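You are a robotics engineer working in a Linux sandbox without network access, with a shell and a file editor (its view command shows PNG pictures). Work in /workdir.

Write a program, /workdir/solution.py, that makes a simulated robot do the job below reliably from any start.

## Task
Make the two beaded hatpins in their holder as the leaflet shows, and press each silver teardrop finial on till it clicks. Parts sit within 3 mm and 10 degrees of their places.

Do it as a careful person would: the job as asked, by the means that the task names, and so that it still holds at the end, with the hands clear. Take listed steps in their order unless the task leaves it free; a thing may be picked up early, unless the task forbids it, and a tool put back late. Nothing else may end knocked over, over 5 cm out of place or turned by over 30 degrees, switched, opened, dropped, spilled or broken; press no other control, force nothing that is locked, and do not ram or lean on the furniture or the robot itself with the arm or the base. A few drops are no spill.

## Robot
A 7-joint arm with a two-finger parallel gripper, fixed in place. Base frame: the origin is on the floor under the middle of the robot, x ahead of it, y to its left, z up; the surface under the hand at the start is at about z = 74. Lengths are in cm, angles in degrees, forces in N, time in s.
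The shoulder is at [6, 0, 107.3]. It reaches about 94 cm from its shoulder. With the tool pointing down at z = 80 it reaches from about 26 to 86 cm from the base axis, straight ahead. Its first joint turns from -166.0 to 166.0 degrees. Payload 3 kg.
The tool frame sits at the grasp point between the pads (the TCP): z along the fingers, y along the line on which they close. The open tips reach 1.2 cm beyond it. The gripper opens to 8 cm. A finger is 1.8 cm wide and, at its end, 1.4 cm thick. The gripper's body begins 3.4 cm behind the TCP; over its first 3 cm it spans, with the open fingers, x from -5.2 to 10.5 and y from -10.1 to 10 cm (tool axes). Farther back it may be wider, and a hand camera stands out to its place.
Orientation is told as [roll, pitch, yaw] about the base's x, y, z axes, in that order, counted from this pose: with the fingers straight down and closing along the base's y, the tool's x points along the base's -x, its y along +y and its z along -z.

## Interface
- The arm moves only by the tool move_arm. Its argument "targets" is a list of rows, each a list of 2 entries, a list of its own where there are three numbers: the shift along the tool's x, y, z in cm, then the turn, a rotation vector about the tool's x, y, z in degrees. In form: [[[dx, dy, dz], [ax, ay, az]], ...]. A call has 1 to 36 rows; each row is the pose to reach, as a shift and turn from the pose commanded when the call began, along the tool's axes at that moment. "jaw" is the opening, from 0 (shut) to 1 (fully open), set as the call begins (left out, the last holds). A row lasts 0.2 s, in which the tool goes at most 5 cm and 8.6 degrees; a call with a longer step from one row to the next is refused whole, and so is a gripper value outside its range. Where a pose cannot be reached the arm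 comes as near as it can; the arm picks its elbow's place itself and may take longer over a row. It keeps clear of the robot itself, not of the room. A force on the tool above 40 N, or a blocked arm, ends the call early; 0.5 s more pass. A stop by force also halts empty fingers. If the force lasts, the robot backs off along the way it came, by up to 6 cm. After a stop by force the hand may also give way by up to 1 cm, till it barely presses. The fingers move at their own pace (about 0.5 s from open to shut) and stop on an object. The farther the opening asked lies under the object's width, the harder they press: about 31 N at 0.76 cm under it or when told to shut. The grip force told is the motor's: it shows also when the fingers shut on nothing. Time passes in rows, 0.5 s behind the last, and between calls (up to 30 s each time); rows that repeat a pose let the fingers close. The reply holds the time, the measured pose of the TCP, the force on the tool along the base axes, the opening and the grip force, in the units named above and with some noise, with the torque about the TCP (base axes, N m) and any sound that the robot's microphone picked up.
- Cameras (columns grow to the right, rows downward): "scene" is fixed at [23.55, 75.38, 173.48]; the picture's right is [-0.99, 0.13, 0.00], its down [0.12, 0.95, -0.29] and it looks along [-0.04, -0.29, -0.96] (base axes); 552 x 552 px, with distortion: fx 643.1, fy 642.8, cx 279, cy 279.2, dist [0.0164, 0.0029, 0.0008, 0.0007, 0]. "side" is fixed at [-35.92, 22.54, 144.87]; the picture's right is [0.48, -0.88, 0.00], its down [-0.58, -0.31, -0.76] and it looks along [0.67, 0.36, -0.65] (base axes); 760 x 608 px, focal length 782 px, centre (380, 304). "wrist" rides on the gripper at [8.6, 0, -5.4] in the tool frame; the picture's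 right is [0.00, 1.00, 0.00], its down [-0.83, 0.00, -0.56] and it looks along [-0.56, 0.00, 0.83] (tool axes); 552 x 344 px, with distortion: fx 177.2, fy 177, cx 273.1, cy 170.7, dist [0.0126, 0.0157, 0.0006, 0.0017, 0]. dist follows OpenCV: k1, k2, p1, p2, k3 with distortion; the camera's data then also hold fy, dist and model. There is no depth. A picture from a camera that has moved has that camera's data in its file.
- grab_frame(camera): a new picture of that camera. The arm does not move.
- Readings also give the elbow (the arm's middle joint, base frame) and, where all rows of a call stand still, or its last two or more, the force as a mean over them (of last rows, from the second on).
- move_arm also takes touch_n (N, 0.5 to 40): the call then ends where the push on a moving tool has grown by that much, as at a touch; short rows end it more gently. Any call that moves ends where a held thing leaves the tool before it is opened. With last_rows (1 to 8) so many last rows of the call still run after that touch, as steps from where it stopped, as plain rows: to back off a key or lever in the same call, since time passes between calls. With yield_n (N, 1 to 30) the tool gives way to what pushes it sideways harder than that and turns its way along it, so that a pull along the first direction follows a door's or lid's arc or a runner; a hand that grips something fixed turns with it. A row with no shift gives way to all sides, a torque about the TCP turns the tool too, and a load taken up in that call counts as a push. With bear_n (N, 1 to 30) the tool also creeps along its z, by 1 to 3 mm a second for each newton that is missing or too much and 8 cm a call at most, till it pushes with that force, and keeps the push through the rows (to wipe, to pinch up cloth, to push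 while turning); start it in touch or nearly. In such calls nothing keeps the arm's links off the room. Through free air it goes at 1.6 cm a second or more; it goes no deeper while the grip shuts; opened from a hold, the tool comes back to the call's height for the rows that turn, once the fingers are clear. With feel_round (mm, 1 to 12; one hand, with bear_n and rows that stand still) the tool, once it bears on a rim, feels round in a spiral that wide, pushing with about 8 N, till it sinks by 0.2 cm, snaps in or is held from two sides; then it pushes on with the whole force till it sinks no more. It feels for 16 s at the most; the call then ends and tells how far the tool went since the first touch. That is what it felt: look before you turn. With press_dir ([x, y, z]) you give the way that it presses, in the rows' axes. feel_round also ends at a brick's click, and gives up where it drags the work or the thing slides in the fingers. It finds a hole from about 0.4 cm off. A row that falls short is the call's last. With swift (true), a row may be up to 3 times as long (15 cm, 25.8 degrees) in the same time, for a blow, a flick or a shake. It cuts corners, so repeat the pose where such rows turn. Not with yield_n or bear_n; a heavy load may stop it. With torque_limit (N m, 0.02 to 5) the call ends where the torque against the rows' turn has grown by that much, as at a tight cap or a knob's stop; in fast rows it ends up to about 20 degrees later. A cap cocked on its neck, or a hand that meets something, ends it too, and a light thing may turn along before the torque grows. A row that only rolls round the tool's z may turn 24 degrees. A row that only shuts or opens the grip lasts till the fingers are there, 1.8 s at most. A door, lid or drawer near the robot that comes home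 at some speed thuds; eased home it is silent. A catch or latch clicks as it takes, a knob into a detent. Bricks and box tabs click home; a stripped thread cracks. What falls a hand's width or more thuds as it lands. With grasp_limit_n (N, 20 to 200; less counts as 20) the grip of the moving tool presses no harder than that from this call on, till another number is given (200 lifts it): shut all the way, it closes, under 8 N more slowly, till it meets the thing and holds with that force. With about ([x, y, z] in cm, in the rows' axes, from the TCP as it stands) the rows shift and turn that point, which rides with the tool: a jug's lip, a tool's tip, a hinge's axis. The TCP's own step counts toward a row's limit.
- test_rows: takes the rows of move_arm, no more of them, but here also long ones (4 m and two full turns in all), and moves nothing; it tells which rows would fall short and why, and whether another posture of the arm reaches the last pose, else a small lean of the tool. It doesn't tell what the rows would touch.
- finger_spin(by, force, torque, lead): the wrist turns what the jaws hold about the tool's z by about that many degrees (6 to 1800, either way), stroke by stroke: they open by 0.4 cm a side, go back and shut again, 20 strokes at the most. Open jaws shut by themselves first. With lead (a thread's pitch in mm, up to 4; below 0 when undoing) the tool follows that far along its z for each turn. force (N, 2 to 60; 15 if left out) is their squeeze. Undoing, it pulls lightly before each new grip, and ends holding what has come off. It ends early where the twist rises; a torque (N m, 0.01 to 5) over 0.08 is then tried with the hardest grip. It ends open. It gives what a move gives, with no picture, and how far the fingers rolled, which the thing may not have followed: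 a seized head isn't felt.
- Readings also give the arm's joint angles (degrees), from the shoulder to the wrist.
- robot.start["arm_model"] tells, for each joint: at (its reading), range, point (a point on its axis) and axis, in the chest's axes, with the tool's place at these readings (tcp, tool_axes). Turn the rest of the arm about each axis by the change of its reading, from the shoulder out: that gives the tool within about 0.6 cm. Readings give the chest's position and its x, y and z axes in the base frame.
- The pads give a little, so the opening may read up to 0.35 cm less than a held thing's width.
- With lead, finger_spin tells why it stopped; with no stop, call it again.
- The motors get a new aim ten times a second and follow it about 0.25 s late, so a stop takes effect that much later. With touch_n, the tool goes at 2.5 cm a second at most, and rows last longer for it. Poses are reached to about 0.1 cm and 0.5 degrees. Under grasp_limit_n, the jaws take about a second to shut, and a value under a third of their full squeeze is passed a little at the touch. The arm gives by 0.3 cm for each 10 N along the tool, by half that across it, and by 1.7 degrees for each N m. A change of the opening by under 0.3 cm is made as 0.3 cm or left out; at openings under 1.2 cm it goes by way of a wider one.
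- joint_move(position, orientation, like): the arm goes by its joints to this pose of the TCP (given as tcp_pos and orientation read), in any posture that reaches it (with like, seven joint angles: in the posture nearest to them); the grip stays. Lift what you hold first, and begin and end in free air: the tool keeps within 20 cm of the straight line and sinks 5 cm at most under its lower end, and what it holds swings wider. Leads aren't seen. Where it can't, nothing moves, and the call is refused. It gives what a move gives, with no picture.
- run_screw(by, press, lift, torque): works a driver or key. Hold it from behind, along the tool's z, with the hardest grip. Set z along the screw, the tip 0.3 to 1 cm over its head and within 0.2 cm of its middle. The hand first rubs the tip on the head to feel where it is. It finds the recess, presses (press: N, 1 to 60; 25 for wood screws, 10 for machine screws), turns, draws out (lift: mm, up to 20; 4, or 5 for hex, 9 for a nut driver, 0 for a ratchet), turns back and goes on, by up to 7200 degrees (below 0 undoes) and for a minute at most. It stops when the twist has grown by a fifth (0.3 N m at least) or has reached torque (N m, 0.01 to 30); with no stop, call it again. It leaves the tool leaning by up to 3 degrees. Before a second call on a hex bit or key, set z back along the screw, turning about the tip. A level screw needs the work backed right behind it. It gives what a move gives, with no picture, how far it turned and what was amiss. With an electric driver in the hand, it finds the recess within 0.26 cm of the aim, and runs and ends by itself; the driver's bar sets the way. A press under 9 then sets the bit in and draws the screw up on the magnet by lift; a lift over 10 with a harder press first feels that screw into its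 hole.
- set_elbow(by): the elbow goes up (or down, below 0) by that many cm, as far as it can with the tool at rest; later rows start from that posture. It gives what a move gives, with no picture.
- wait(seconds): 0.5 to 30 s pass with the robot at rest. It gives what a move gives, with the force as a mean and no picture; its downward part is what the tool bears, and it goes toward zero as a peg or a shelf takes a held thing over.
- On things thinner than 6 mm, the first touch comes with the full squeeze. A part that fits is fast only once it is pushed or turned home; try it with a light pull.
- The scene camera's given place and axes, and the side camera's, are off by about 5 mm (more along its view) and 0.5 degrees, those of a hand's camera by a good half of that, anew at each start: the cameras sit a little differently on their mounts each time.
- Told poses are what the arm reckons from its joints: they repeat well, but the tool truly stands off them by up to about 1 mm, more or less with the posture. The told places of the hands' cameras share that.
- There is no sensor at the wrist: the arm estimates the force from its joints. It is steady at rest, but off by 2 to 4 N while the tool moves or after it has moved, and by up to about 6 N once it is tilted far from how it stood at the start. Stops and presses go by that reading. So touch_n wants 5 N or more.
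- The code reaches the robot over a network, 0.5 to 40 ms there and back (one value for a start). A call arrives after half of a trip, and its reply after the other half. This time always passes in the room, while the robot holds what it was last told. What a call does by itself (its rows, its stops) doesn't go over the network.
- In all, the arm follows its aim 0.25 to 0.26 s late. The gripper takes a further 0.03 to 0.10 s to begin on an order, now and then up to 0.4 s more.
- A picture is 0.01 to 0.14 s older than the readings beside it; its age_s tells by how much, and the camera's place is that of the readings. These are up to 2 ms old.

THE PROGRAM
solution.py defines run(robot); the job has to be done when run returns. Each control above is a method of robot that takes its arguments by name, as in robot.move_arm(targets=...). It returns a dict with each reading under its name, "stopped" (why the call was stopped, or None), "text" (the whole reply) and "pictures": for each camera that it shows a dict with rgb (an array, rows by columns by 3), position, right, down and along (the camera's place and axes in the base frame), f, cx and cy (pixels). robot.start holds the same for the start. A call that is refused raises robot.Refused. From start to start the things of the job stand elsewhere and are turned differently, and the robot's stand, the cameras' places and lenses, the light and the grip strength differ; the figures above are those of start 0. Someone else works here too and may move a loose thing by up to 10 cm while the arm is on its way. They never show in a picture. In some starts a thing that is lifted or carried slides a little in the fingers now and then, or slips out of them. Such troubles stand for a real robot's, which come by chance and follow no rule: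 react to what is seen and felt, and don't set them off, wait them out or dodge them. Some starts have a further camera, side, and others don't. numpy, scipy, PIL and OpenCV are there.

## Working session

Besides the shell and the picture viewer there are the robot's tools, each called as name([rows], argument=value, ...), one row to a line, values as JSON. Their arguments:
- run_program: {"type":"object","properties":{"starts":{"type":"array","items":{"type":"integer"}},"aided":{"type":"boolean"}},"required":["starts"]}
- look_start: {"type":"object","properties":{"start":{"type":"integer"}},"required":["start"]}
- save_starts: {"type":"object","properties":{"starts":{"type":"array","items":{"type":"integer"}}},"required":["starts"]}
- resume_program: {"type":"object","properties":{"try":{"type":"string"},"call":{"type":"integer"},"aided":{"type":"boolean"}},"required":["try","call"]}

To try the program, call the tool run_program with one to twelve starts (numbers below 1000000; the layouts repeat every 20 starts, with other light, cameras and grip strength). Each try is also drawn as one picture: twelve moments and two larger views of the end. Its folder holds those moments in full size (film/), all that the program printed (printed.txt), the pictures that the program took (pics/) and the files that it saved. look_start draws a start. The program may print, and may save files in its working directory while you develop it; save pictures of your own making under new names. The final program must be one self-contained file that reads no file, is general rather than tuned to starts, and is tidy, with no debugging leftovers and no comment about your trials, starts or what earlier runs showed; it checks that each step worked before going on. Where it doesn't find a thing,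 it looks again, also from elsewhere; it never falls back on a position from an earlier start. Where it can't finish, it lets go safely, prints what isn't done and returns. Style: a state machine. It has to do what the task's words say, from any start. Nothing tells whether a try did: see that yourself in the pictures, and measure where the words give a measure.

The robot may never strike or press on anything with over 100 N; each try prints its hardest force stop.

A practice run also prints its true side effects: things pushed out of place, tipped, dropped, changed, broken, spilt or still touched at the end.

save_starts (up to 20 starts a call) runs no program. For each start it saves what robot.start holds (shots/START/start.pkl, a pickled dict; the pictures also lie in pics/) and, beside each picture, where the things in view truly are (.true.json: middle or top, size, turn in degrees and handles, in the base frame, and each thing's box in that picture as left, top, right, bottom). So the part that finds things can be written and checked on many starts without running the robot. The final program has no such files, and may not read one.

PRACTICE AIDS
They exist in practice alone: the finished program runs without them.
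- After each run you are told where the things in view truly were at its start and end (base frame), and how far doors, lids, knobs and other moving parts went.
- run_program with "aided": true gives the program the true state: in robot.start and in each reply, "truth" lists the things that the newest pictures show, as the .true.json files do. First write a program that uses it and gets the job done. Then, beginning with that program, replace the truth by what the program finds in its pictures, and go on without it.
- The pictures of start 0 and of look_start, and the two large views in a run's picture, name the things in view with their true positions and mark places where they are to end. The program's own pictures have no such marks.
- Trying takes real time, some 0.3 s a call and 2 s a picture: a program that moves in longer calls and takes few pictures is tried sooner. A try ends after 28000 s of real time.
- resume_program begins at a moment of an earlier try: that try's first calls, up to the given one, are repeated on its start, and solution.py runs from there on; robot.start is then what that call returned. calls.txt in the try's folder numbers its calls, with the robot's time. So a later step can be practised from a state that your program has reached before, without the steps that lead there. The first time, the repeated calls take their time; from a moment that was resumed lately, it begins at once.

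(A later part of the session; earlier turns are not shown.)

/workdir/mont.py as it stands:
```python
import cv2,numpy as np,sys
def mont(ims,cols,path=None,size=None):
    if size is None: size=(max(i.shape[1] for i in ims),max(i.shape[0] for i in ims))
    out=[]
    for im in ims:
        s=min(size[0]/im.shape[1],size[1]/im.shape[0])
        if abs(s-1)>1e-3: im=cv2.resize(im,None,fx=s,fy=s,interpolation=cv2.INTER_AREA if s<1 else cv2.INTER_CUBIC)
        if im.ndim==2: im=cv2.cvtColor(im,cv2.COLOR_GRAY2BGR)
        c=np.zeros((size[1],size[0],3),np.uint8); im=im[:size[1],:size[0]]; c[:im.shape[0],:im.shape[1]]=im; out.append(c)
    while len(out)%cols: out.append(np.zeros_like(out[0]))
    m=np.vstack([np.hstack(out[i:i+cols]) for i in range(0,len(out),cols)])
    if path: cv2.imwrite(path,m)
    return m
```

run_program(starts=[400,401,402,403,404,405,406,407,408,409])

```text
start 400: the program ran to its end; ended at 851 s after 542 calls; force stops 0; side effects: none; picture: runs/045_start400/film.png
truly, at the start (base frame, cm): hatpin middle [41.5, 53.3, 80.8], turned 119.0 degrees; fluted bead middle [24.5, 49.8, 74.4], turned 82.0 degrees; faceted bead middle [29.2, 45.9, 75.0], turned -8.0 degrees; glass pearl middle [14.8, 66.1, 74.7], turned -19.0 degrees; barrel bead middle [25.9, 39.8, 74.8], turned 152.0 degrees; hatpin middle [46.4, 56.0, 80.8], turned 119.0 degrees; barrel bead middle [0.1, 72.2, 74.8], turned -6.0 degrees; fluted bead middle [8.1, 42.0, 74.4], turned 149.0 degrees; faceted bead middle [1.9, 60.4, 75.8], turned -19.0 degrees; glass pearl middle [19.1, 48.7, 74.7], turned -90.0 degrees; teardrop finial middle [52.4, 47.3, 75.4], turned 9.0 degrees; teardrop finial middle [25.0, 66.1, 74.6], turned -176.0 degrees
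truly, at the end (base frame, cm): hatpin middle [20.9, 58.5, 81.4], turned 156.0 degrees; fluted bead middle [28.1, 58.5, 82.5], turned 84.0 degrees; faceted bead middle [20.9, 58.5, 82.4], turned 24.0 degrees; glass pearl middle [28.0, 58.5, 85.7], turned -8.0 degrees; barrel bead middle [20.9, 58.5, 85.6], turned -178.0 degrees; hatpin middle [28.1, 58.5, 81.4], turned 133.0 degrees; barrel bead middle [28.1, 58.5, 81.3], turned -119.0 degrees; fluted bead middle [20.9, 58.4, 80.9], turned 161.0 degrees; faceted bead middle [28.1, 58.4, 84.0], turned -22.0 degrees; glass pearl middle [20.9, 58.5, 84.1], turned -69.0 degrees; teardrop finial middle [28.1, 58.5, 87.4], turned -65.0 degrees; teardrop finial middle [20.9, 58.5, 87.4], turned -65.0 degrees; hatpin holder middle [24.5, 58.5, 76.8], turned 0.0 degrees; hatpin leaflet middle [24.0, 81.1, 87.3], turned -2.0 degrees; pin board middle [45.7, 51.7, 75.8], turned 30.0 degrees; bead board middle [4.5, 57.0, 74.6], turned 0.0 degrees
Both hatpins are made, and both finials have clicked.

start 401: the program ran to its end; ended at 977 s after 604 calls; force stops 0; side effects: none; picture: runs/045_start401/film.png
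truly, at the start (base frame, cm): hatpin middle [47.3, 57.6, 80.8], turned 99.0 degrees; fluted bead middle [28.6, 41.5, 74.4], turned -2.0 degrees; faceted bead middle [3.2, 70.8, 75.0], turned 65.0 degrees; glass pearl middle [23.8, 37.0, 74.7], turned -114.0 degrees; barrel bead middle [24.8, 62.1, 74.8], turned -67.0 degrees; hatpin middle [52.8, 58.5, 80.8], turned 99.0 degrees; barrel bead middle [35.9, 35.8, 74.8], turned 141.0 degrees; fluted bead middle [15.7, 37.3, 74.4], turned -177.0 degrees; faceted bead middle [41.6, 41.0, 75.0], turned -37.0 degrees; glass pearl middle [30.7, 61.9, 74.7], turned -136.0 degrees; teardrop finial middle [52.6, 48.0, 75.4], turned -173.0 degrees; teardrop finial middle [41.0, 59.5, 74.6], turned 14.0 degrees; acorn nut middle [-7.3, 48.3, 75.7], turned 90.0 degrees; acorn nut middle [-3.7, 45.2, 75.7], turned 90.0 degrees; acorn nut middle [-7.3, 42.1, 75.7], turned 90.0 degrees; bluebell charm middle [-5.5, 54.7, 75.4], turned 0.0 degrees
truly, at the end (base frame, cm): hatpin middle [25.9, 53.5, 81.4], turned 130.0 degrees; fluted bead middle [25.9, 53.5, 80.9], turned 26.0 degrees; faceted bead middle [25.9, 53.5, 82.4], turned 146.0 degrees; glass pearl middle [33.1, 53.5, 85.7], turned -100.0 degrees; barrel bead middle [25.9, 53.4, 85.6], turned -67.0 degrees; hatpin middle [33.1, 53.5, 81.4], turned 90.0 degrees; barrel bead middle [33.1, 53.5, 81.3], turned 175.0 degrees; fluted bead middle [33.1, 53.5, 82.5], turned -154.0 degrees; faceted bead middle [33.1, 53.5, 84.0], turned 6.0 degrees; glass pearl middle [25.9, 53.5, 84.1], turned -66.0 degrees; teardrop finial middle [25.9, 53.5, 87.4], turned -81.0 degrees; teardrop finial middle [33.1, 53.5, 87.4], turned 172.0 degrees; hatpin holder middle [29.5, 53.5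, 76.8], turned 0.0 degrees; hatpin leaflet middle [29.6, 75.9, 87.3], turned 0.0 degrees; pin board middle [50.7, 54.7, 75.8], turned 10.0 degrees; bead board middle [9.5, 52.0, 74.6], turned 0.0 degrees
Trouble: the part slipped out of the fingers.
Both hatpins are made, and both finials have clicked.

start 402: the program ran to its end; ended at 970 s after 626 calls; force stops 0; side effects: none; picture: runs/045_start402/film.png
truly, at the start (base frame, cm): hatpin middle [38.9, 69.7, 80.8], turned 90.0 degrees; fluted bead middle [-8.5, 46.3, 74.4], turned 8.0 degrees; faceted bead middle [19.7, 48.5, 75.0], turned -118.0 degrees; glass pearl middle [-1.3, 66.9, 75.5], turned -6.0 degrees; barrel bead middle [6.9, 74.3, 74.8], turned -56.0 degrees; hatpin middle [44.5, 69.7, 80.8], turned 90.0 degrees; barrel bead middle [10.8, 57.0, 74.8], turned -90.0 degrees; fluted bead middle [15.8, 72.2, 74.4], turned -14.0 degrees; faceted bead middle [18.2, 54.5, 75.0], turned 29.0 degrees; glass pearl middle [5.0, 68.3, 75.5], turned -86.0 degrees; teardrop finial middle [27.9, 43.6, 74.6], turned -6.0 degrees; teardrop finial middle [37.8, 53.0, 74.6], turned 31.0 degrees; acorn nut middle [-13.7, 49.0, 75.7], turned 90.0 degrees; acorn nut middle [-13.7, 55.2, 75.7], turned 90.0 degrees; acorn nut middle [-17.3, 52.1, 75.7], turned 90.0 degrees; spare green bead middle [-5.5, 61.5, 75.8], turned 90.0 degrees
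truly, at the end (base frame, cm): hatpin middle [15.9, 63.5, 81.4], turned 126.0 degrees; fluted bead middle [23.1, 63.5, 82.5], turned -24.0 degrees; faceted bead middle [15.9, 63.5, 82.4], turned -93.0 degrees; glass pearl middle [15.9, 63.5, 84.1], turned -99.0 degrees; barrel bead middle [15.9, 63.5, 85.6], turned -57.0 degrees; hatpin middle [23.1, 63.5, 81.4], turned 156.0 degrees; barrel bead middle [23.1, 63.4, 81.3], turned -88.0 degrees; fluted bead middle [16.0, 63.5, 80.9], turned -8.0 degrees; faceted bead middle [23.1, 63.4, 84.0], turned 38.0 degrees; glass pearl middle [23.1, 63.5, 85.7], turned -86.0 degrees; teardrop finial middle [15.9, 63.5, 87.4], turned -80.0 degrees; teardrop finial middle [23.1, 63.5, 87.4], turned -79.0 degrees; hatpin holder middle [19.5, 63.5, 76.8], turned 0.0 degrees; hatpin leaflet middle [14.4, 86.9, 87.3], turned 0.0 degrees; pin board middle [41.8, 66.2, 75.8], turned 0.0 degrees; bead board middle [-0.5, 62.0, 74.6], turned 0.0 degrees
Both hatpins are made, and both finials have clicked.

start 403: the program ran to its end; ended at 938 s after 605 calls; force stops 0; side effects: none; picture: runs/045_start403/film.png
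truly, at the start (base frame, cm): hatpin middle [37.7, 64.2, 80.8], turned 86.0 degrees; fluted bead middle [13.4, 59.2, 74.4], turned 151.0 degrees; faceted bead middle [17.9, 59.9, 75.0], turned 25.0 degrees; glass pearl middle [27.9, 76.3, 74.7], turned 76.0 degrees; barrel bead middle [-8.2, 71.7, 74.8], turned 92.0 degrees; hatpin middle [43.3, 63.8, 80.8], turned 86.0 degrees; barrel bead middle [18.7, 55.2, 74.8], turned -22.0 degrees; fluted bead middle [-1.6, 61.7, 75.2], turned -51.0 degrees; faceted bead middle [4.9, 71.2, 75.0], turned -47.0 degrees; glass pearl middle [20.5, 51.6, 74.7], turned -157.0 degrees; teardrop finial middle [40.2, 72.0, 74.6], turned 5.0 degrees; teardrop finial middle [33.8, 71.9, 74.6], turned 74.0 degrees; pin board middle [40.4, 60.6, 75.8], turned -4.0 degrees; hatpin holder middle [19.5, 68.5, 76.8], turned 0.0 degrees; bead board middle [0.0, 56.6, 74.6], turned -2.0 degrees
truly, at the end (base frame, cm): hatpin middle [15.9, 68.5, 81.4], turned 125.0 degrees; fluted bead middle [15.8, 68.5, 80.9], turned 156.0 degrees; faceted bead middle [15.9, 68.4, 82.4], turned 30.0 degrees; glass pearl middle [15.9, 68.4, 84.1], turned 74.0 degrees; barrel bead middle [15.9, 68.4, 85.6], turned 22.0 degrees; hatpin middle [23.1, 68.5, 81.4], turned 94.0 degrees; barrel bead middle [23.1, 68.5, 81.3], turned -5.0 degrees; fluted bead middle [23.0, 68.4, 82.5], turned -121.0 degrees; faceted bead middle [23.0, 68.5, 84.0], turned -68.0 degrees; glass pearl middle [23.0, 68.5, 85.7], turned -137.0 degrees; teardrop finial middle [23.1, 68.5, 87.4], turned -67.0 degrees; teardrop finial middle [15.9, 68.5, 87.4], turned -139.0 degrees; hatpin holder middle [19.5, 68.5, 76.8], turned 0.0 degrees; hatpin leaflet middle [25.3, 91.8, 87.3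], turned 0.0 degrees; pin board middle [40.3, 60.5, 75.8], turned -4.0 degrees; bead board middle [0.0, 56.6, 74.6], turned -2.0 degrees
Both hatpins are made, and both finials have clicked.

start 404: the program ran to its end; ended at 932 s after 580 calls; force stops 0; side effects: none; picture: runs/045_start404/film.png
truly, at the start (base frame, cm): hatpin middle [73.8, 23.8, 80.8], turned 47.0 degrees; fluted bead middle [53.2, 40.6, 74.4], turned 87.0 degrees; faceted bead middle [59.6, 40.1, 75.0], turned 40.0 degrees; glass pearl middle [48.4, 30.0, 74.7], turned 7.0 degrees; barrel bead middle [48.9, 21.4, 74.8], turned 42.0 degrees; hatpin middle [77.9, 19.9, 80.8], turned 47.0 degrees; barrel bead middle [36.4, 41.8, 75.6], turned -107.0 degrees; fluted bead middle [41.2, 41.9, 75.2], turned 25.0 degrees; faceted bead middle [50.4, 53.1, 75.0], turned -23.0 degrees; glass pearl middle [57.7, 43.7, 74.7], turned 62.0 degrees; teardrop finial middle [49.7, 44.7, 75.4], turned -143.0 degrees; teardrop finial middle [58.5, 17.8, 74.6], turned -166.0 degrees; pin board middle [73.6, 19.3, 75.8], turned -43.0 degrees; hatpin holder middle [58.7, 31.1, 76.8], turned -45.0 degrees
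truly, at the end (base frame, cm): hatpin middle [56.1, 33.6, 81.4], turned 81.0 degrees; fluted bead middle [56.1, 33.7, 80.9], turned -17.0 degrees; faceted bead middle [56.1, 33.7, 82.4], turned 54.0 degrees; glass pearl middle [61.2, 28.6, 85.7], turned 61.0 degrees; barrel bead middle [56.1, 33.7, 85.6], turned 58.0 degrees; hatpin middle [61.2, 28.5, 81.4], turned 122.0 degrees; barrel bead middle [61.2, 28.5, 81.3], turned 162.0 degrees; fluted bead middle [61.2, 28.5, 82.5], turned 22.0 degrees; faceted bead middle [61.2, 28.5, 84.0], turned -25.0 degrees; glass pearl middle [56.1, 33.7, 84.1], turned 66.0 degrees; teardrop finial middle [61.2, 28.5, 87.4], turned -63.0 degrees; teardrop finial middle [56.1, 33.6, 87.4], turned 176.0 degrees; hatpin holder middle [58.7, 31.1, 76.8], turned -45.0 degrees; hatpin leaflet middle [74.7, 46.8, 87.3], turned -45.0 degrees; pin board middle [73.5, 19.6, 75.8], turned -43.0 degrees; bead board middle [41.5, 44.6, 74.6], turned -50.0 degrees
Both hatpins are made, and both finials have clicked.

start 405: the program ran to its end; ended at 954 s after 596 calls; force stops 0; side effects: none; picture: runs/045_start405/film.png
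truly, at the start (base frame, cm): hatpin middle [52.0, 18.7, 80.8], turned 58.0 degrees; fluted bead middle [21.6, 50.4, 74.4], turned 104.0 degrees; faceted bead middle [49.7, 44.5, 75.0], turned -134.0 degrees; glass pearl middle [36.1, 48.0, 75.5], turned 112.0 degrees; barrel bead middle [36.3, 35.6, 74.8], turned 70.0 degrees; hatpin middle [56.8, 15.8, 80.8], turned 58.0 degrees; barrel bead middle [30.0, 34.2, 74.8], turned 95.0 degrees; fluted bead middle [38.3, 19.0, 74.4], turned 0.0 degrees; faceted bead middle [41.6, 55.9, 75.0], turned 144.0 degrees; glass pearl middle [18.0, 35.7, 74.7], turned 21.0 degrees; teardrop finial middle [61.5, 10.4, 74.6], turned 157.0 degrees; teardrop finial middle [54.5, 20.1, 75.4], turned 169.0 degrees; acorn nut middle [14.4, 47.9, 75.7], turned 45.0 degrees; acorn nut middle [14.0, 52.6, 75.7], turned 45.0 degrees; acorn nut middle [18.7, 52.3, 75.7], turned 45.0 degrees; acorn nut middle [18.4, 57.0, 75.7], turned 45.0 degrees
truly, at the end (base frame, cm): hatpin middle [45.5, 37.2, 81.4], turned 82.0 degrees; fluted bead middle [45.5, 37.1, 80.9], turned 21.0 degrees; faceted bead middle [45.6, 37.2, 82.4], turned -112.0 degrees; glass pearl middle [45.5, 37.2, 84.1], turned 95.0 degrees; barrel bead middle [45.5, 37.2, 85.6], turned 71.0 degrees; hatpin middle [50.6, 32.1, 81.4], turned 51.0 degrees; barrel bead middle [50.6, 32.1, 81.3], turned 104.0 degrees; fluted bead middle [50.6, 32.2, 82.5], turned 23.0 degrees; faceted bead middle [50.6, 32.2, 84.0], turned 158.0 degrees; glass pearl middle [50.7, 32.2, 85.7], turned -5.0 degrees; teardrop finial middle [45.5, 37.2, 87.4], turned -160.0 degrees; teardrop finial middle [50.6, 32.1, 87.4], turned -120.0 degrees; hatpin holder middle [48.1, 34.6, 76.8], turned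 -45.0 degrees; hatpin leaflet middle [69.6, 43.4, 87.3], turned -44.0 degrees; pin board middle [52.6, 14.3, 75.8], turned -32.0 degrees; bead board middle [32.9, 47.7, 74.6], turned -45.0 degrees
Trouble: the red faceted bead has gone from its place.
Both hatpins are made, and both finials have clicked.

start 406: the program ran to its end; ended at 1098 s after 712 calls; force stops 0; side effects: none; picture: runs/045_start406/film.png
truly, at the start (base frame, cm): hatpin middle [42.9, 63.5, 80.8], turned 89.0 degrees; fluted bead middle [19.9, 67.3, 74.4], turned -14.0 degrees; faceted bead middle [12.7, 42.6, 75.0], turned -160.0 degrees; glass pearl middle [46.4, 41.9, 74.7], turned -124.0 degrees; barrel bead middle [-0.5, 53.4, 74.8], turned 64.0 degrees; hatpin middle [48.5, 63.4, 80.8], turned 89.0 degrees; barrel bead middle [28.2, 48.9, 74.8], turned 67.0 degrees; fluted bead middle [35.3, 66.6, 74.4], turned -168.0 degrees; faceted bead middle [6.2, 45.3, 75.0], turned 74.0 degrees; glass pearl middle [29.8, 42.1, 74.7], turned 143.0 degrees; teardrop finial middle [33.9, 44.3, 74.6], turned 35.0 degrees; teardrop finial middle [61.1, 48.4, 74.6], turned -52.0 degrees; hatpin holder middle [29.5, 58.5, 76.8], turned 0.0 degrees; pin board middle [45.8, 60.0, 75.8], turned -1.0 degrees; bead board middle [9.5, 57.0, 74.6], turned 0.0 degrees; hatpin leaflet middle [32.3, 80.5, 87.3], turned 0.0 degrees
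truly, at the end (base frame, cm): hatpin middle [25.9, 58.5, 81.4], turned 131.0 degrees; fluted bead middle [33.1, 58.4, 82.5], turned -24.0 degrees; faceted bead middle [25.8, 58.5, 82.4], turned -146.0 degrees; glass pearl middle [33.1, 58.5, 85.7], turned -84.0 degrees; barrel bead middle [25.9, 58.5, 85.6], turned 156.0 degrees; hatpin middle [33.1, 58.5, 81.4], turned 156.0 degrees; barrel bead middle [33.1, 58.4, 81.3], turned 64.0 degrees; fluted bead middle [25.9, 58.5, 80.9], turned -163.0 degrees; faceted bead middle [33.1, 58.5, 84.0], turned 72.0 degrees; glass pearl middle [25.9, 58.5, 84.1], turned 174.0 degrees; teardrop finial middle [33.1, 58.5, 87.4], turned 69.0 degrees; teardrop finial middle [25.9, 58.5, 87.4], turned -80.0 degrees; hatpin holder middle [29.5, 58.5, 76.8], turned 0.0 degrees; hatpin leaflet middle [32.3, 80.5, 87.3], turned 0.0 degrees; pin board middle [45.7, 60.0, 75.8], turned -1.0 degrees; bead board middle [9.5, 57.0, 74.6], turned 0.0 degrees
Trouble: the black barrel bead has gone from its place.
Trouble: the silver finial does not go into its place.
Trouble: the part slipped out of the fingers.
Trouble: the silver finial is not in its place on the right hatpin.
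Trouble: no silver finial is to be seen.
Both hatpins are made, and both finials have clicked.

start 407: the program ran to its end; ended at 1013 s after 637 calls; force stops 0; side effects: none; picture: runs/045_start407/film.png
truly, at the start (base frame, cm): hatpin middle [44.7, 68.5, 80.8], turned 82.0 degrees; fluted bead middle [12.4, 78.1, 74.4], turned 28.0 degrees; faceted bead middle [26.0, 76.7, 75.0], turned -11.0 degrees; glass pearl middle [30.5, 57.3, 74.7], turned 54.0 degrees; barrel bead middle [22.0, 78.1, 74.8], turned 32.0 degrees; hatpin middle [50.2, 67.7, 80.8], turned 82.0 degrees; barrel bead middle [17.2, 78.6, 74.8], turned -160.0 degrees; fluted bead middle [-0.7, 72.3, 74.4], turned -32.0 degrees; faceted bead middle [2.0, 78.6, 75.0], turned 146.0 degrees; glass pearl middle [34.1, 51.6, 74.7], turned -156.0 degrees; teardrop finial middle [49.4, 76.9, 74.6], turned -6.0 degrees; teardrop finial middle [48.1, 73.3, 74.6], turned 101.0 degrees
truly, at the end (base frame, cm): hatpin middle [25.9, 68.5, 81.4], turned 129.0 degrees; fluted bead middle [25.9, 68.4, 80.9], turned 26.0 degrees; faceted bead middle [25.9, 68.5, 82.4], turned -8.0 degrees; glass pearl middle [26.0, 68.5, 84.1], turned 73.0 degrees; barrel bead middle [26.0, 68.4, 85.6], turned 42.0 degrees; hatpin middle [33.1, 68.5, 81.4], turned 137.0 degrees; barrel bead middle [33.1, 68.5, 81.3], turned -151.0 degrees; fluted bead middle [33.1, 68.5, 82.5], turned 98.0 degrees; faceted bead middle [33.1, 68.4, 84.0], turned -172.0 degrees; glass pearl middle [33.0, 68.5, 85.7], turned -125.0 degrees; teardrop finial middle [33.1, 68.5, 87.4], turned -73.0 degrees; teardrop finial middle [25.9, 68.5, 87.4], turned 175.0 degrees; hatpin holder middle [29.5, 68.5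, 76.8], turned 0.0 degrees; hatpin leaflet middle [30.8, 91.4, 87.3], turned -1.0 degrees; pin board middle [46.6, 61.0, 75.8], turned -8.0 degrees; bead board middle [9.5, 67.0, 74.6], turned 0.0 degrees
Both hatpins are made, and both finials have clicked.

start 408: the program ran to its end; ended at 950 s after 595 calls; force stops 0; side effects: none; picture: runs/045_start408/film.png
truly, at the start (base frame, cm): hatpin middle [44.8, 69.1, 80.8], turned 72.0 degrees; fluted bead middle [0.5, 56.3, 75.2], turned -74.0 degrees; faceted bead middle [-2.7, 80.1, 75.0], turned -66.0 degrees; glass pearl middle [16.0, 44.4, 74.7], turned 154.0 degrees; barrel bead middle [10.4, 73.1, 74.8], turned 73.0 degrees; hatpin middle [50.2, 67.4, 80.8], turned 72.0 degrees; barrel bead middle [21.8, 70.3, 74.8], turned 124.0 degrees; fluted bead middle [-5.1, 66.0, 74.4], turned 117.0 degrees; faceted bead middle [2.5, 50.5, 75.0], turned 65.0 degrees; glass pearl middle [17.2, 49.8, 74.7], turned 167.0 degrees; teardrop finial middle [16.0, 74.0, 74.6], turned 82.0 degrees; teardrop finial middle [22.6, 44.4, 74.6], turned 49.0 degrees; hatpin holder middle [24.5, 63.5, 76.8], turned 0.0 degrees; bead board middle [4.5, 62.0, 74.6], turned 0.0 degrees; acorn nut middle [-8.7, 49.0, 75.7], turned 90.0 degrees; spare green bead middle [-0.5, 61.5, 75.8], turned 90.0 degrees
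truly, at the end (base frame, cm): hatpin middle [20.9, 63.5, 81.4], turned 90.0 degrees; fluted bead middle [20.9, 63.4, 80.9], turned -6.0 degrees; faceted bead middle [20.8, 63.4, 82.4], turned 133.0 degrees; glass pearl middle [20.9, 63.5, 84.1], turned 164.0 degrees; barrel bead middle [20.9, 63.5, 85.6], turned 72.0 degrees; hatpin middle [28.0, 63.5, 81.4], turned 112.0 degrees; barrel bead middle [28.0, 63.5, 81.3], turned 116.0 degrees; fluted bead middle [28.0, 63.6, 82.5], turned 31.0 degrees; faceted bead middle [28.1, 63.5, 84.0], turned 66.0 degrees; glass pearl middle [28.0, 63.5, 85.7], turned 177.0 degrees; teardrop finial middle [20.9, 63.5, 87.4], turned -66.0 degrees; teardrop finial middle [28.0, 63.5, 87.4], turned -49.0 degrees; hatpin holder middle [24.5, 63.5, 76.8], turned 0.0 degrees; hatpin leaflet middle [24.8, 86.7, 87.3], turned 1.0 degrees; pin board middle [46.4, 65.1, 75.8], turned -17.0 degrees; bead board middle [4.5, 62.0, 74.6], turned 0.0 degrees
Both hatpins are made, and both finials have clicked.

start 409: the program ran to its end; ended at 881 s after 560 calls; force stops 0; side effects: none; picture: runs/045_start409/film.png
truly, at the start (base frame, cm): hatpin middle [68.5, 27.1, 80.8], turned 56.0 degrees; fluted bead middle [53.6, 20.2, 74.4], turned -6.0 degrees; faceted bead middle [47.7, 49.1, 75.0], turned -53.0 degrees; glass pearl middle [33.4, 40.0, 75.5], turned -81.0 degrees; barrel bead middle [48.3, 68.4, 74.8], turned 14.0 degrees; hatpin middle [73.1, 23.9, 80.8], turned 56.0 degrees; barrel bead middle [59.8, 14.5, 74.8], turned -32.0 degrees; fluted bead middle [38.1, 45.6, 75.2], turned 179.0 degrees; faceted bead middle [45.7, 20.6, 75.0], turned 174.0 degrees; glass pearl middle [54.2, 46.2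, 74.7], turned -127.0 degrees; teardrop finial middle [59.6, 44.2, 74.6], turned 29.0 degrees; teardrop finial middle [63.4, 8.1, 74.6], turned 135.0 degrees
truly, at the end (base frame, cm): hatpin middle [52.6, 37.2, 81.4], turned 80.0 degrees; fluted bead middle [52.6, 37.3, 80.9], turned 20.0 degrees; faceted bead middle [52.7, 37.2, 82.4], turned -58.0 degrees; glass pearl middle [57.7, 32.1, 85.7], turned -86.0 degrees; barrel bead middle [52.7, 37.2, 85.6], turned -131.0 degrees; hatpin middle [57.7, 32.1, 81.4], turned 54.0 degrees; barrel bead middle [57.7, 32.1, 81.3], turned -6.0 degrees; fluted bead middle [57.7, 32.1, 82.5], turned 98.0 degrees; faceted bead middle [57.6, 32.1, 84.0], turned -173.0 degrees; glass pearl middle [52.6, 37.2, 84.1], turned -123.0 degrees; teardrop finial middle [52.6, 37.2, 87.4], turned -102.0 degrees; teardrop finial middle [57.7, 32.1, 87.4], turned -95.0 degrees; hatpin holder middle [55.2, 34.6, 76.8], turned -45.0 degrees; hatpin leaflet middle [71.1, 50.6, 87.3], turned -45.0 degrees; pin board middle [68.9, 22.7, 75.8], turned -34.0 degrees; bead board middle [35.1, 41.3, 74.6], turned -47.0 degrees
Both hatpins are made, and both finials have clicked.
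```

View /workdir/runs/045_start406/film.png

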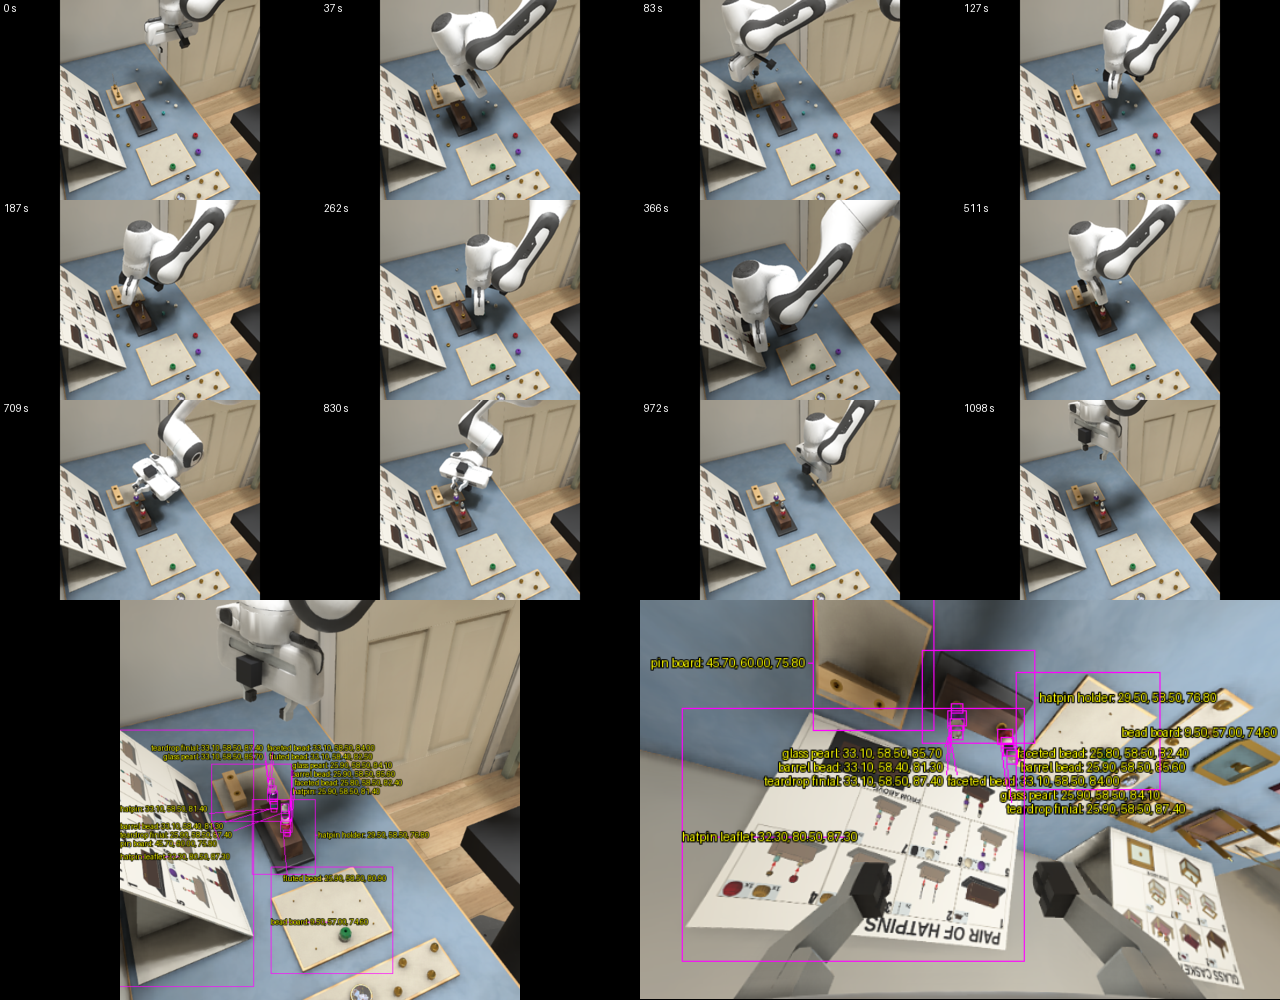

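```bash
cd /workdir; ls runs/045_start406; ls runs/045_start406/pics | wc -l; cat runs/045_start406/printed.txt; sed -n 500,640p runs/045_start406/calls.txt | cut -c1-200; cat t35.py
```

```text
calls.txt
film
film.png
pics
printed.txt
solution.py
376
Trouble: the black barrel bead has gone from its place.
Trouble: the silver finial does not go into its place.
Trouble: the part slipped out of the fingers.
Trouble: the silver finial is not in its place on the right hatpin.
Trouble: no silver finial is to be seen.
Both hatpins are made, and both finials have clicked.
500 785.2 s move_arm
501 785.2 s grab_frame
502 787.0 s move_arm
503 789.3 s move_arm
504 791.0 s move_arm
505 793.6 s move_arm
506 796.2 s joint_move
507 798.8 s joint_move
508 800.3 s move_arm
509 800.3 s grab_frame
510 802.1 s move_arm
511 802.1 s grab_frame
512 803.5 s move_arm
513 804.9 s move_arm
514 806.0 s move_arm
515 807.1 s move_arm
516 808.2 s move_arm
517 808.2 s grab_frame
518 810.5 s move_arm
519 811.8 s move_arm
520 812.9 s move_arm
521 814.0 s move_arm
522 815.2 s move_arm
523 816.3 s move_arm
524 816.3 s grab_frame
525 817.6 s move_arm
526 818.9 s move_arm
527 819.9 s joint_move
528 821.5 s move_arm
529 821.5 s grab_frame
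530 823.2 s move_arm
531 823.2 s grab_frame
532 824.7 s move_arm
533 826.0 s move_arm
534 826.0 s grab_frame
535 828.2 s move_arm
536 829.6 s move_arm
537 830.7 s move_arm
538 831.8 s move_arm
539 832.9 s move_arm
540 834.1 s move_arm
541 834.1 s grab_frame
542 835.4 s move_arm
543 836.7 s move_arm
544 837.7 s joint_move
545 839.2 s move_arm
546 839.2 s grab_frame
547 841.0 s move_arm
548 841.0 s grab_frame
549 842.4 s move_arm
550 843.8 s move_arm
551 843.8 s grab_frame
552 846.1 s move_arm
553 847.4 s move_arm
554 848.5 s move_arm
555 849.6 s move_arm
556 849.6 s grab_frame
557 851.0 s move_arm
558 853.7 s joint_move
559 855.2 s move_arm
560 857.0 s joint_move
561 858.6 s joint_move
562 858.7 s grab_frame
563 861.0 s joint_move
564 861.0 s grab_frame
565 862.3 s move_arm
566 864.2 s joint_move
567 864.2 s grab_frame
568 866.3 s joint_move
569 866.3 s grab_frame
570 868.7 s joint_move
571 868.8 s grab_frame
572 870.8 s joint_move
573 870.8 s grab_frame
574 872.4 s joint_move
575 872.4 s grab_frame
576 873.9 s joint_move
577 873.9 s grab_frame
578 882.2 s joint_move
579 883.8 s move_arm
580 883.8 s grab_frame
581 885.1 s move_arm
582 887.2 s joint_move
583 887.2 s grab_frame
584 888.6 s move_arm
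585 892.1 s joint_move
586 896.7 s move_arm
587 896.7 s grab_frame
588 899.8 s joint_move
589 899.8 s grab_frame
590 901.6 s move_arm
591 904.9 s joint_move
592 908.0 s joint_move
593 909.6 s move_arm
594 909.6 s grab_frame
595 913.5 s joint_move
596 913.5 s grab_frame
597 915.9 s joint_move
598 915.9 s grab_frame
599 919.6 s joint_move
600 919.6 s grab_frame
601 921.5 s move_arm
602 924.1 s joint_move
603 926.7 s joint_move
604 930.0 s move_arm
605 930.0 s grab_frame
606 931.6 s move_arm
607 934.7 s joint_move
608 936.2 s move_arm
609 936.2 s grab_frame
610 937.7 s move_arm
611 940.5 s joint_move
612 943.0 s joint_move
613 945.8 s move_arm
614 945.8 s grab_frame
615 947.7 s move_arm
616 949.8 s joint_move
617 949.8 s grab_frame
618 951.2 s joint_move
619 951.3 s grab_frame
620 953.3 s joint_move
621 953.3 s grab_frame
622 954.7 s joint_move
623 954.7 s grab_frame
624 955.9 s joint_move
625 955.9 s grab_frame
626 957.2 s joint_move
627 957.2 s grab_frame
628 966.6 s joint_move
629 966.6 s grab_frame
630 968.8 s joint_move
631 968.8 s grab_frame
632 972.4 s joint_move
633 972.5 s grab_frame
634 976.4 s move_arm
635 977.9 s joint_move
636 979.4 s move_arm
637 979.4 s grab_frame
638 981.1 s move_arm
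639 983.5 s move_arm
640 985.2 s move_arm
import sys,glob,cv2,re,numpy as np
from mont import mont
def grabs(run):
    calls=[l.split() for l in open(f'runs/{run}/calls.txt')]
    g=[int(c[0]) for c in calls if c[3]=='grab_frame']
    p=sorted((f for f in glob.glob(f'runs/{run}/pics/*_wrist.png')),key=lambda f:int(f.split('/')[-1].split('_')[0]))[1:]
    assert len(g)==len(p),(len(g),len(p))
    return dict(zip(g,p))
if __name__=='__main__':
    G=grabs(sys.argv[1]); ims=[]
    x0,y0,x1,y1=map(int,sys.argv[3].split(',')) if len(sys.argv)>3 else (0,0,552,344)
    for n in map(int,sys.argv[2].split(',')):
        im=cv2.imread(G[n])[y0:y1,x0:x1]; s=420/im.shape[1]; im=cv2.resize(im,None,fx=s,fy=s,interpolation=cv2.INTER_CUBIC)
        cv2.putText(im,str(n),(5,20),0,.7,(0,255,255),2); ims.append(im)
    mont(ims,4,'v/m.png')
```

```bash
cd /workdir; sed -n 480,500p runs/045_start406/calls.txt | tr '\n' ';'; python3 t35.py 045_start406 509,511,517,524,529,531,534,541,546,548,551,556 160,100,400,300
```

```text
480 751.9 s move_arm;481 753.4 s move_arm;482 754.9 s move_arm;483 756.4 s move_arm;484 758.0 s move_arm;485 759.1 s move_arm;486 760.2 s move_arm;487 761.7 s move_arm;488 763.0 s move_arm;489 764.3 s joint_move;490 768.9 s move_arm;491 768.9 s grab_frame;492 770.4 s move_arm;493 772.5 s joint_move;494 775.2 s move_arm;495 775.2 s grab_frame;496 778.8 s joint_move;497 778.8 s grab_frame;498 781.1 s move_arm;499 783.7 s joint_move;500 785.2 s move_arm;
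```

View /workdir/v/m.png

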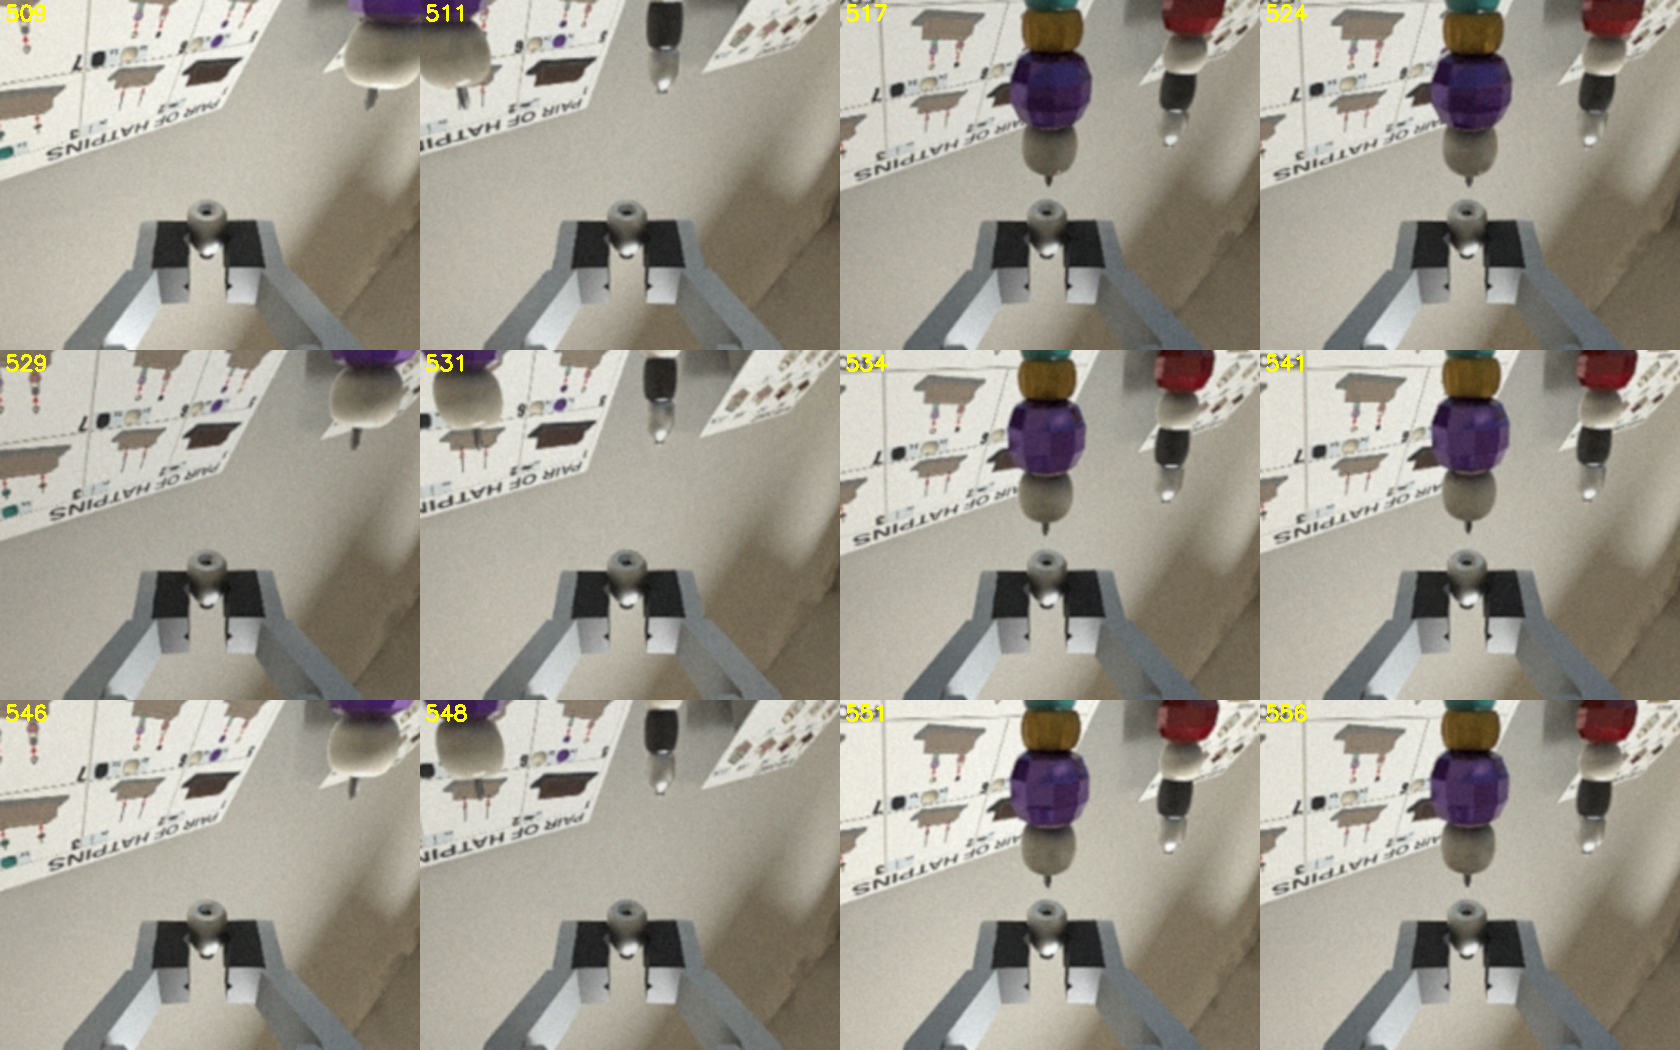

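```bash
cd /workdir; cat > solution_peek.py <<'E'
import numpy as np, json
def run(robot):
    s=robot.start
    print({k:s[k] for k in ("clock","tcp_pos","orientation","opening","ft_force")})
    def show(tag):
        r=robot.grab_frame(camera="wrist")
        print(tag, r["tcp_pos"], r["ft_force"])
        for t in r.get("truth",[]):
            if 'finial' in str(t.get('name',t)) or 'hatpin'==t.get('name') or 'pearl' in str(t.get('name',t)): print('  ',{k:v for k,v in t.items() if k!='box'})
    show("now")
E
cp solution_peek.py solution.py; cat t38.py; cat src/f_fit.py | sed -n 150,270p
```

```text
import sys,glob,dev,numpy as np
d=dev.load('runs/'+sys.argv[1]); a,b=map(int,sys.argv[2].split(','))
for l in d['log']:
    if a<=l['n']<=b:
        r=l['r']; print(l['n'],l['stack'][1:3],r['tcp_pos'],r['orientation'],r['ft_force'],r.get('mean force'),r['opening'],r.get('heard',''),(r['stopped'] or '')[:60])
for p in d['pics']:
    if a-12<=p['n']<=b+6: print(p['n'],[(t['centre'],t['tilt']) for t in p['truth'] or [] if 'finial' in t['name']])
    return sorted(fits, key=lambda fit: -fit.score)


def refine(shape, views, fit, penalty=None, steps=(0.08, 0.06, 0.04, 0.02), ways=np.eye(3)):
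    """Improve a fit in ever smaller steps along `ways`, turning its axis as well."""
    for step in steps:
        leans = np.vstack([np.zeros(3), circles(fit.axis[None], 8)[0][0]])
        axes = unit(fit.axis + np.radians(shape.swing * step) * leans)
        shifts = lattice(*[span(2 * step, step)] * len(ways)) @ ways
        fit = matches(shape, views, fit.centre, axes, shifts, FINE, penalty)[0]
    return fit


def directions(inclinations, step):
    """Axes at the given angles from upright, about `step` degrees apart."""
    return np.array([turn(2, yaw) @ turn(1, lean)[:, 2] for lean in inclinations for yaw in
                     np.linspace(0, 360, max(1, round(360 * np.sin(np.radians(lean)) / step)), endpoint=False)])


def fit_standing_pin(shape, views, place, leeway):
    def penalty(centres, axes):
        return np.maximum(np.linalg.norm(centres - place, axis=-1) - leeway, 0) \
            + 0.05 * np.maximum(angle_between(axes, UP) - 2.5, 0)

    fit = matches(shape, views, place, directions((0, 0.8, 1.6, 2.4), 0.8), level_shifts(leeway, 0.07), FINE)[0]
    return refine(shape, views, fit, penalty, (0.04, 0.03, 0.02), ways=np.eye(3)[:2])


def tint(shape, views, fit, cloth):
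    """A part's colour counted from the cloth's, and how much brighter it is than its surroundings."""
    inner, rises = [], []
    for view in views:
        points = shape.silhouette(fit.axis[None], fit.centre - view.eye)[0][0]
        seen = view.sees(fit.centre + 0.65 * points)
        if seen.sum() > 10:
            inner.append(np.median(view.colour(fit.centre + 0.65 * points[seen]), 0))
            rises.append(inner[-1][1] - np.median(view.colour(fit.centre + points + 0.5 * unit(points))[:, 1]))
    return (np.mean(inner, 0) - cloth, np.mean(rises)) if inner else (np.zeros(3), 0.0)


def fit_resting(shape, views, place, space, leeway=0.8, thorough=True):
    """The pose of a part that lies near a place on the table or on a board."""
    levels = np.unique(space.support(place + level_shifts(leeway + 0.4, 0.4)))

    def penalty(centres, axes):
        over = centres[..., 2] - shape.lift(axes)
        off = np.abs(over[..., None] - levels).min(-1)
        lean = angle_between(axes, UP)
        odd = np.abs(lean[..., None] - shape.rests).min(-1)
        propped = (over > levels.min()) & (over < levels.max())
        rare = 0.02 * (np.abs(lean - shape.rests[0]) > 12)
        buried = 0.2 * (space.support(centres) > centres[..., 2]) if len(levels) > 1 else 0.0
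        return 0.25 * np.where(propped, np.minimum(off, 0.12), off) + 0.004 * np.minimum(odd, 10) + rare + buried

    def apart(first, second):
        angle = angle_between(first.axis, second.axis)
        return min(angle, 180 - angle) if shape.two_sided else angle

    axes, fits = shape.trial_axes(thorough), []
    for level in levels:
        centres = np.append(place[:2], level) + np.outer(shape.lift(axes), UP)
        fits += matches(shape, views, centres, axes, level_shifts(leeway, 0.1 if thorough else 0.15), COARSE, penalty)
    starts = []
    for fit in sorted(fits, key=lambda fit: -fit.score):
        if len(starts) < (5 if thorough else 2) and all(apart(fit, start) > 30 for start in starts):
            starts.append(fit)
    steps = (0.08, 0.06, 0.04, 0.02) if thorough else (0.06,)
    fit, *rivals = sorted((refine(shape, views, start, penalty, steps) for start in starts), key=lambda fit: -fit.score)
    fit.lead = min((fit.score - rival.score for rival in rivals if apart(fit, rival) > 35), default=np.inf)
    sunk = levels - (fit.centre[2] - shape.lift(fit.axis))
    if np.abs(sunk).min() < 0.12:
        fit.centre = fit.centre + sunk[np.abs(sunk).argmin()] * UP
    if shape.two_sided and fit.axis[2] < 0:
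        fit.axis = -fit.axis
    return fit


def fit_held(shape, views, held, up):
    """The pose in the tool's axes of a part that was gripped at `held` and may have slid along `up` since."""
    def penalty(centres, axes):
        return 0.04 * np.linalg.norm(centres - held.centre, axis=-1) \
            + 0.25 / shape.swing * angle_between(axes, held.axis)

    views = [view.from_tool() for view in views]
    axes = np.array([turn(1, shape.swing * lean) @ held.axis for lean in span(0.2, 0.05)])
    fit = matches(shape, views, held.centre, axes, np.outer(span(1.05, 0.07), up), FINE, penalty)[0]
    return refine(shape, views, fit, penalty, (0.04, 0.02), ways=np.array([up, [0, 1, 0]]))


def level_shifts(half, step):
    return lattice(span(half, step), span(half, step), [0.0])


def fit_socket(views, place, leeway):
    fit = matches(Socket, views, place, UP[None], level_shifts(leeway, 0.08), COARSE)[0]
    return refine(Socket, views, fit, steps=(0.05, 0.02, 0.008), ways=np.eye(3)[:2])


def calibrate(views, sockets):
    """The camera's mount and the places of the sockets that agree best with the views; and the misfit in cm.

    The height of the sockets is known.
    """
    mount, heights = np.zeros(6), sockets[:, 2]
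    for leeway in (1.0, 0.3):
        seen = [(view, k, fit_socket([view], sockets[k], leeway)) for view in views for k in (0, 1)]
        least = 0.6 * np.median([fit.score for _, _, fit in seen])
        seen = [(view, k, view.project(fit.centre)) for view, k, fit in seen if fit.score > least]

        def misfits(values):
            places = np.column_stack([values[6:].reshape(2, 2), heights])
            for view in views:
                view.correct(values[:6])
            rows = [(view.project(places[k]) - pixel) / view.focal * np.linalg.norm(places[k] - view.eye)
                    for view, k, pixel in seen]
            return np.concatenate(rows + [0.06 * values[:3], 3 * values[3:6]])

        result = least_squares(misfits, np.append(mount, sockets[:, :2]), loss="soft_l1", f_scale=0.04)
        mount, sockets = result.x[:6], np.column_stack([result.x[6:].reshape(2, 2), heights])
        misfit = np.sqrt(np.mean(misfits(result.x)[:2 * len(seen)] ** 2))
    return mount, sockets, misfit
```

resume_program(try="045_start406", call=519, aided=true)

```text
start 406: the program crashed; ended at 812 s after 1 calls; force stops 0; side effects: hatpin finial is still touched; picture: runs/046_start406/film.png
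truly, at the start (base frame, cm): hatpin middle [42.9, 63.5, 80.8], turned 89.0 degrees; fluted bead middle [19.9, 67.3, 74.4], turned -14.0 degrees; faceted bead middle [12.7, 42.6, 75.0], turned -160.0 degrees; glass pearl middle [46.4, 41.9, 74.7], turned -124.0 degrees; barrel bead middle [-0.5, 53.4, 74.8], turned 64.0 degrees; hatpin middle [48.5, 63.4, 80.8], turned 89.0 degrees; barrel bead middle [28.2, 48.9, 74.8], turned 67.0 degrees; fluted bead middle [35.3, 66.6, 74.4], turned -168.0 degrees; faceted bead middle [6.2, 45.3, 75.0], turned 74.0 degrees; glass pearl middle [29.8, 42.1, 74.7], turned 143.0 degrees; teardrop finial middle [33.9, 44.3, 74.6], turned 35.0 degrees; teardrop finial middle [61.1, 48.4, 74.6], turned -52.0 degrees; hatpin holder middle [29.5, 58.5, 76.8], turned 0.0 degrees; pin board middle [45.8, 60.0, 75.8], turned -1.0 degrees; bead board middle [9.5, 57.0, 74.6], turned 0.0 degrees; hatpin leaflet middle [32.3, 80.5, 87.3], turned 0.0 degrees
truly, at the end (base frame, cm): hatpin middle [25.9, 58.5, 81.4], turned 131.0 degrees; fluted bead middle [33.1, 58.5, 82.5], turned -23.0 degrees; faceted bead middle [25.8, 58.5, 82.4], turned -146.0 degrees; glass pearl middle [33.1, 58.5, 85.7], turned -83.0 degrees; barrel bead middle [25.9, 58.5, 85.6], turned 156.0 degrees; hatpin middle [33.1, 58.5, 81.4], turned 156.0 degrees; barrel bead middle [33.1, 58.5, 81.3], turned 64.0 degrees; fluted bead middle [25.9, 58.5, 80.9], turned -163.0 degrees; faceted bead middle [33.1, 58.5, 84.0], turned 72.0 degrees; glass pearl middle [25.9, 58.5, 84.1], turned 174.0 degrees; teardrop finial middle [33.4, 58.2, 88.1], turned -30.0 degrees; teardrop finial middle [25.9, 58.5, 87.4], turned -80.0 degrees; hatpin holder middle [29.5, 58.5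, 76.8], turned 0.0 degrees; pin board middle [45.7, 60.0, 75.8], turned -1.0 degrees; hatpin leaflet middle [32.3, 80.5, 87.3], turned 0.0 degrees; bead board middle [9.5, 57.0, 74.6], turned 0.0 degrees
{'clock': 811.8, 'tcp_pos': [34.0, 57.54, 88.5], 'orientation': [-0.9, -80.3, 131.0], 'opening': 1.06, 'ft_force': [2.0, -0.7, 1.1]}
Traceback (most recent call last):
  File "solution.py", line 10, in run
    show("now")
    ~~~~^^^^^^^
  File "solution.py", line 7, in show
    print(tag, r["tcp_pos"], r["ft_force"])
               ~^^^^^^^^^^^
KeyError: 'tcp_pos'
```

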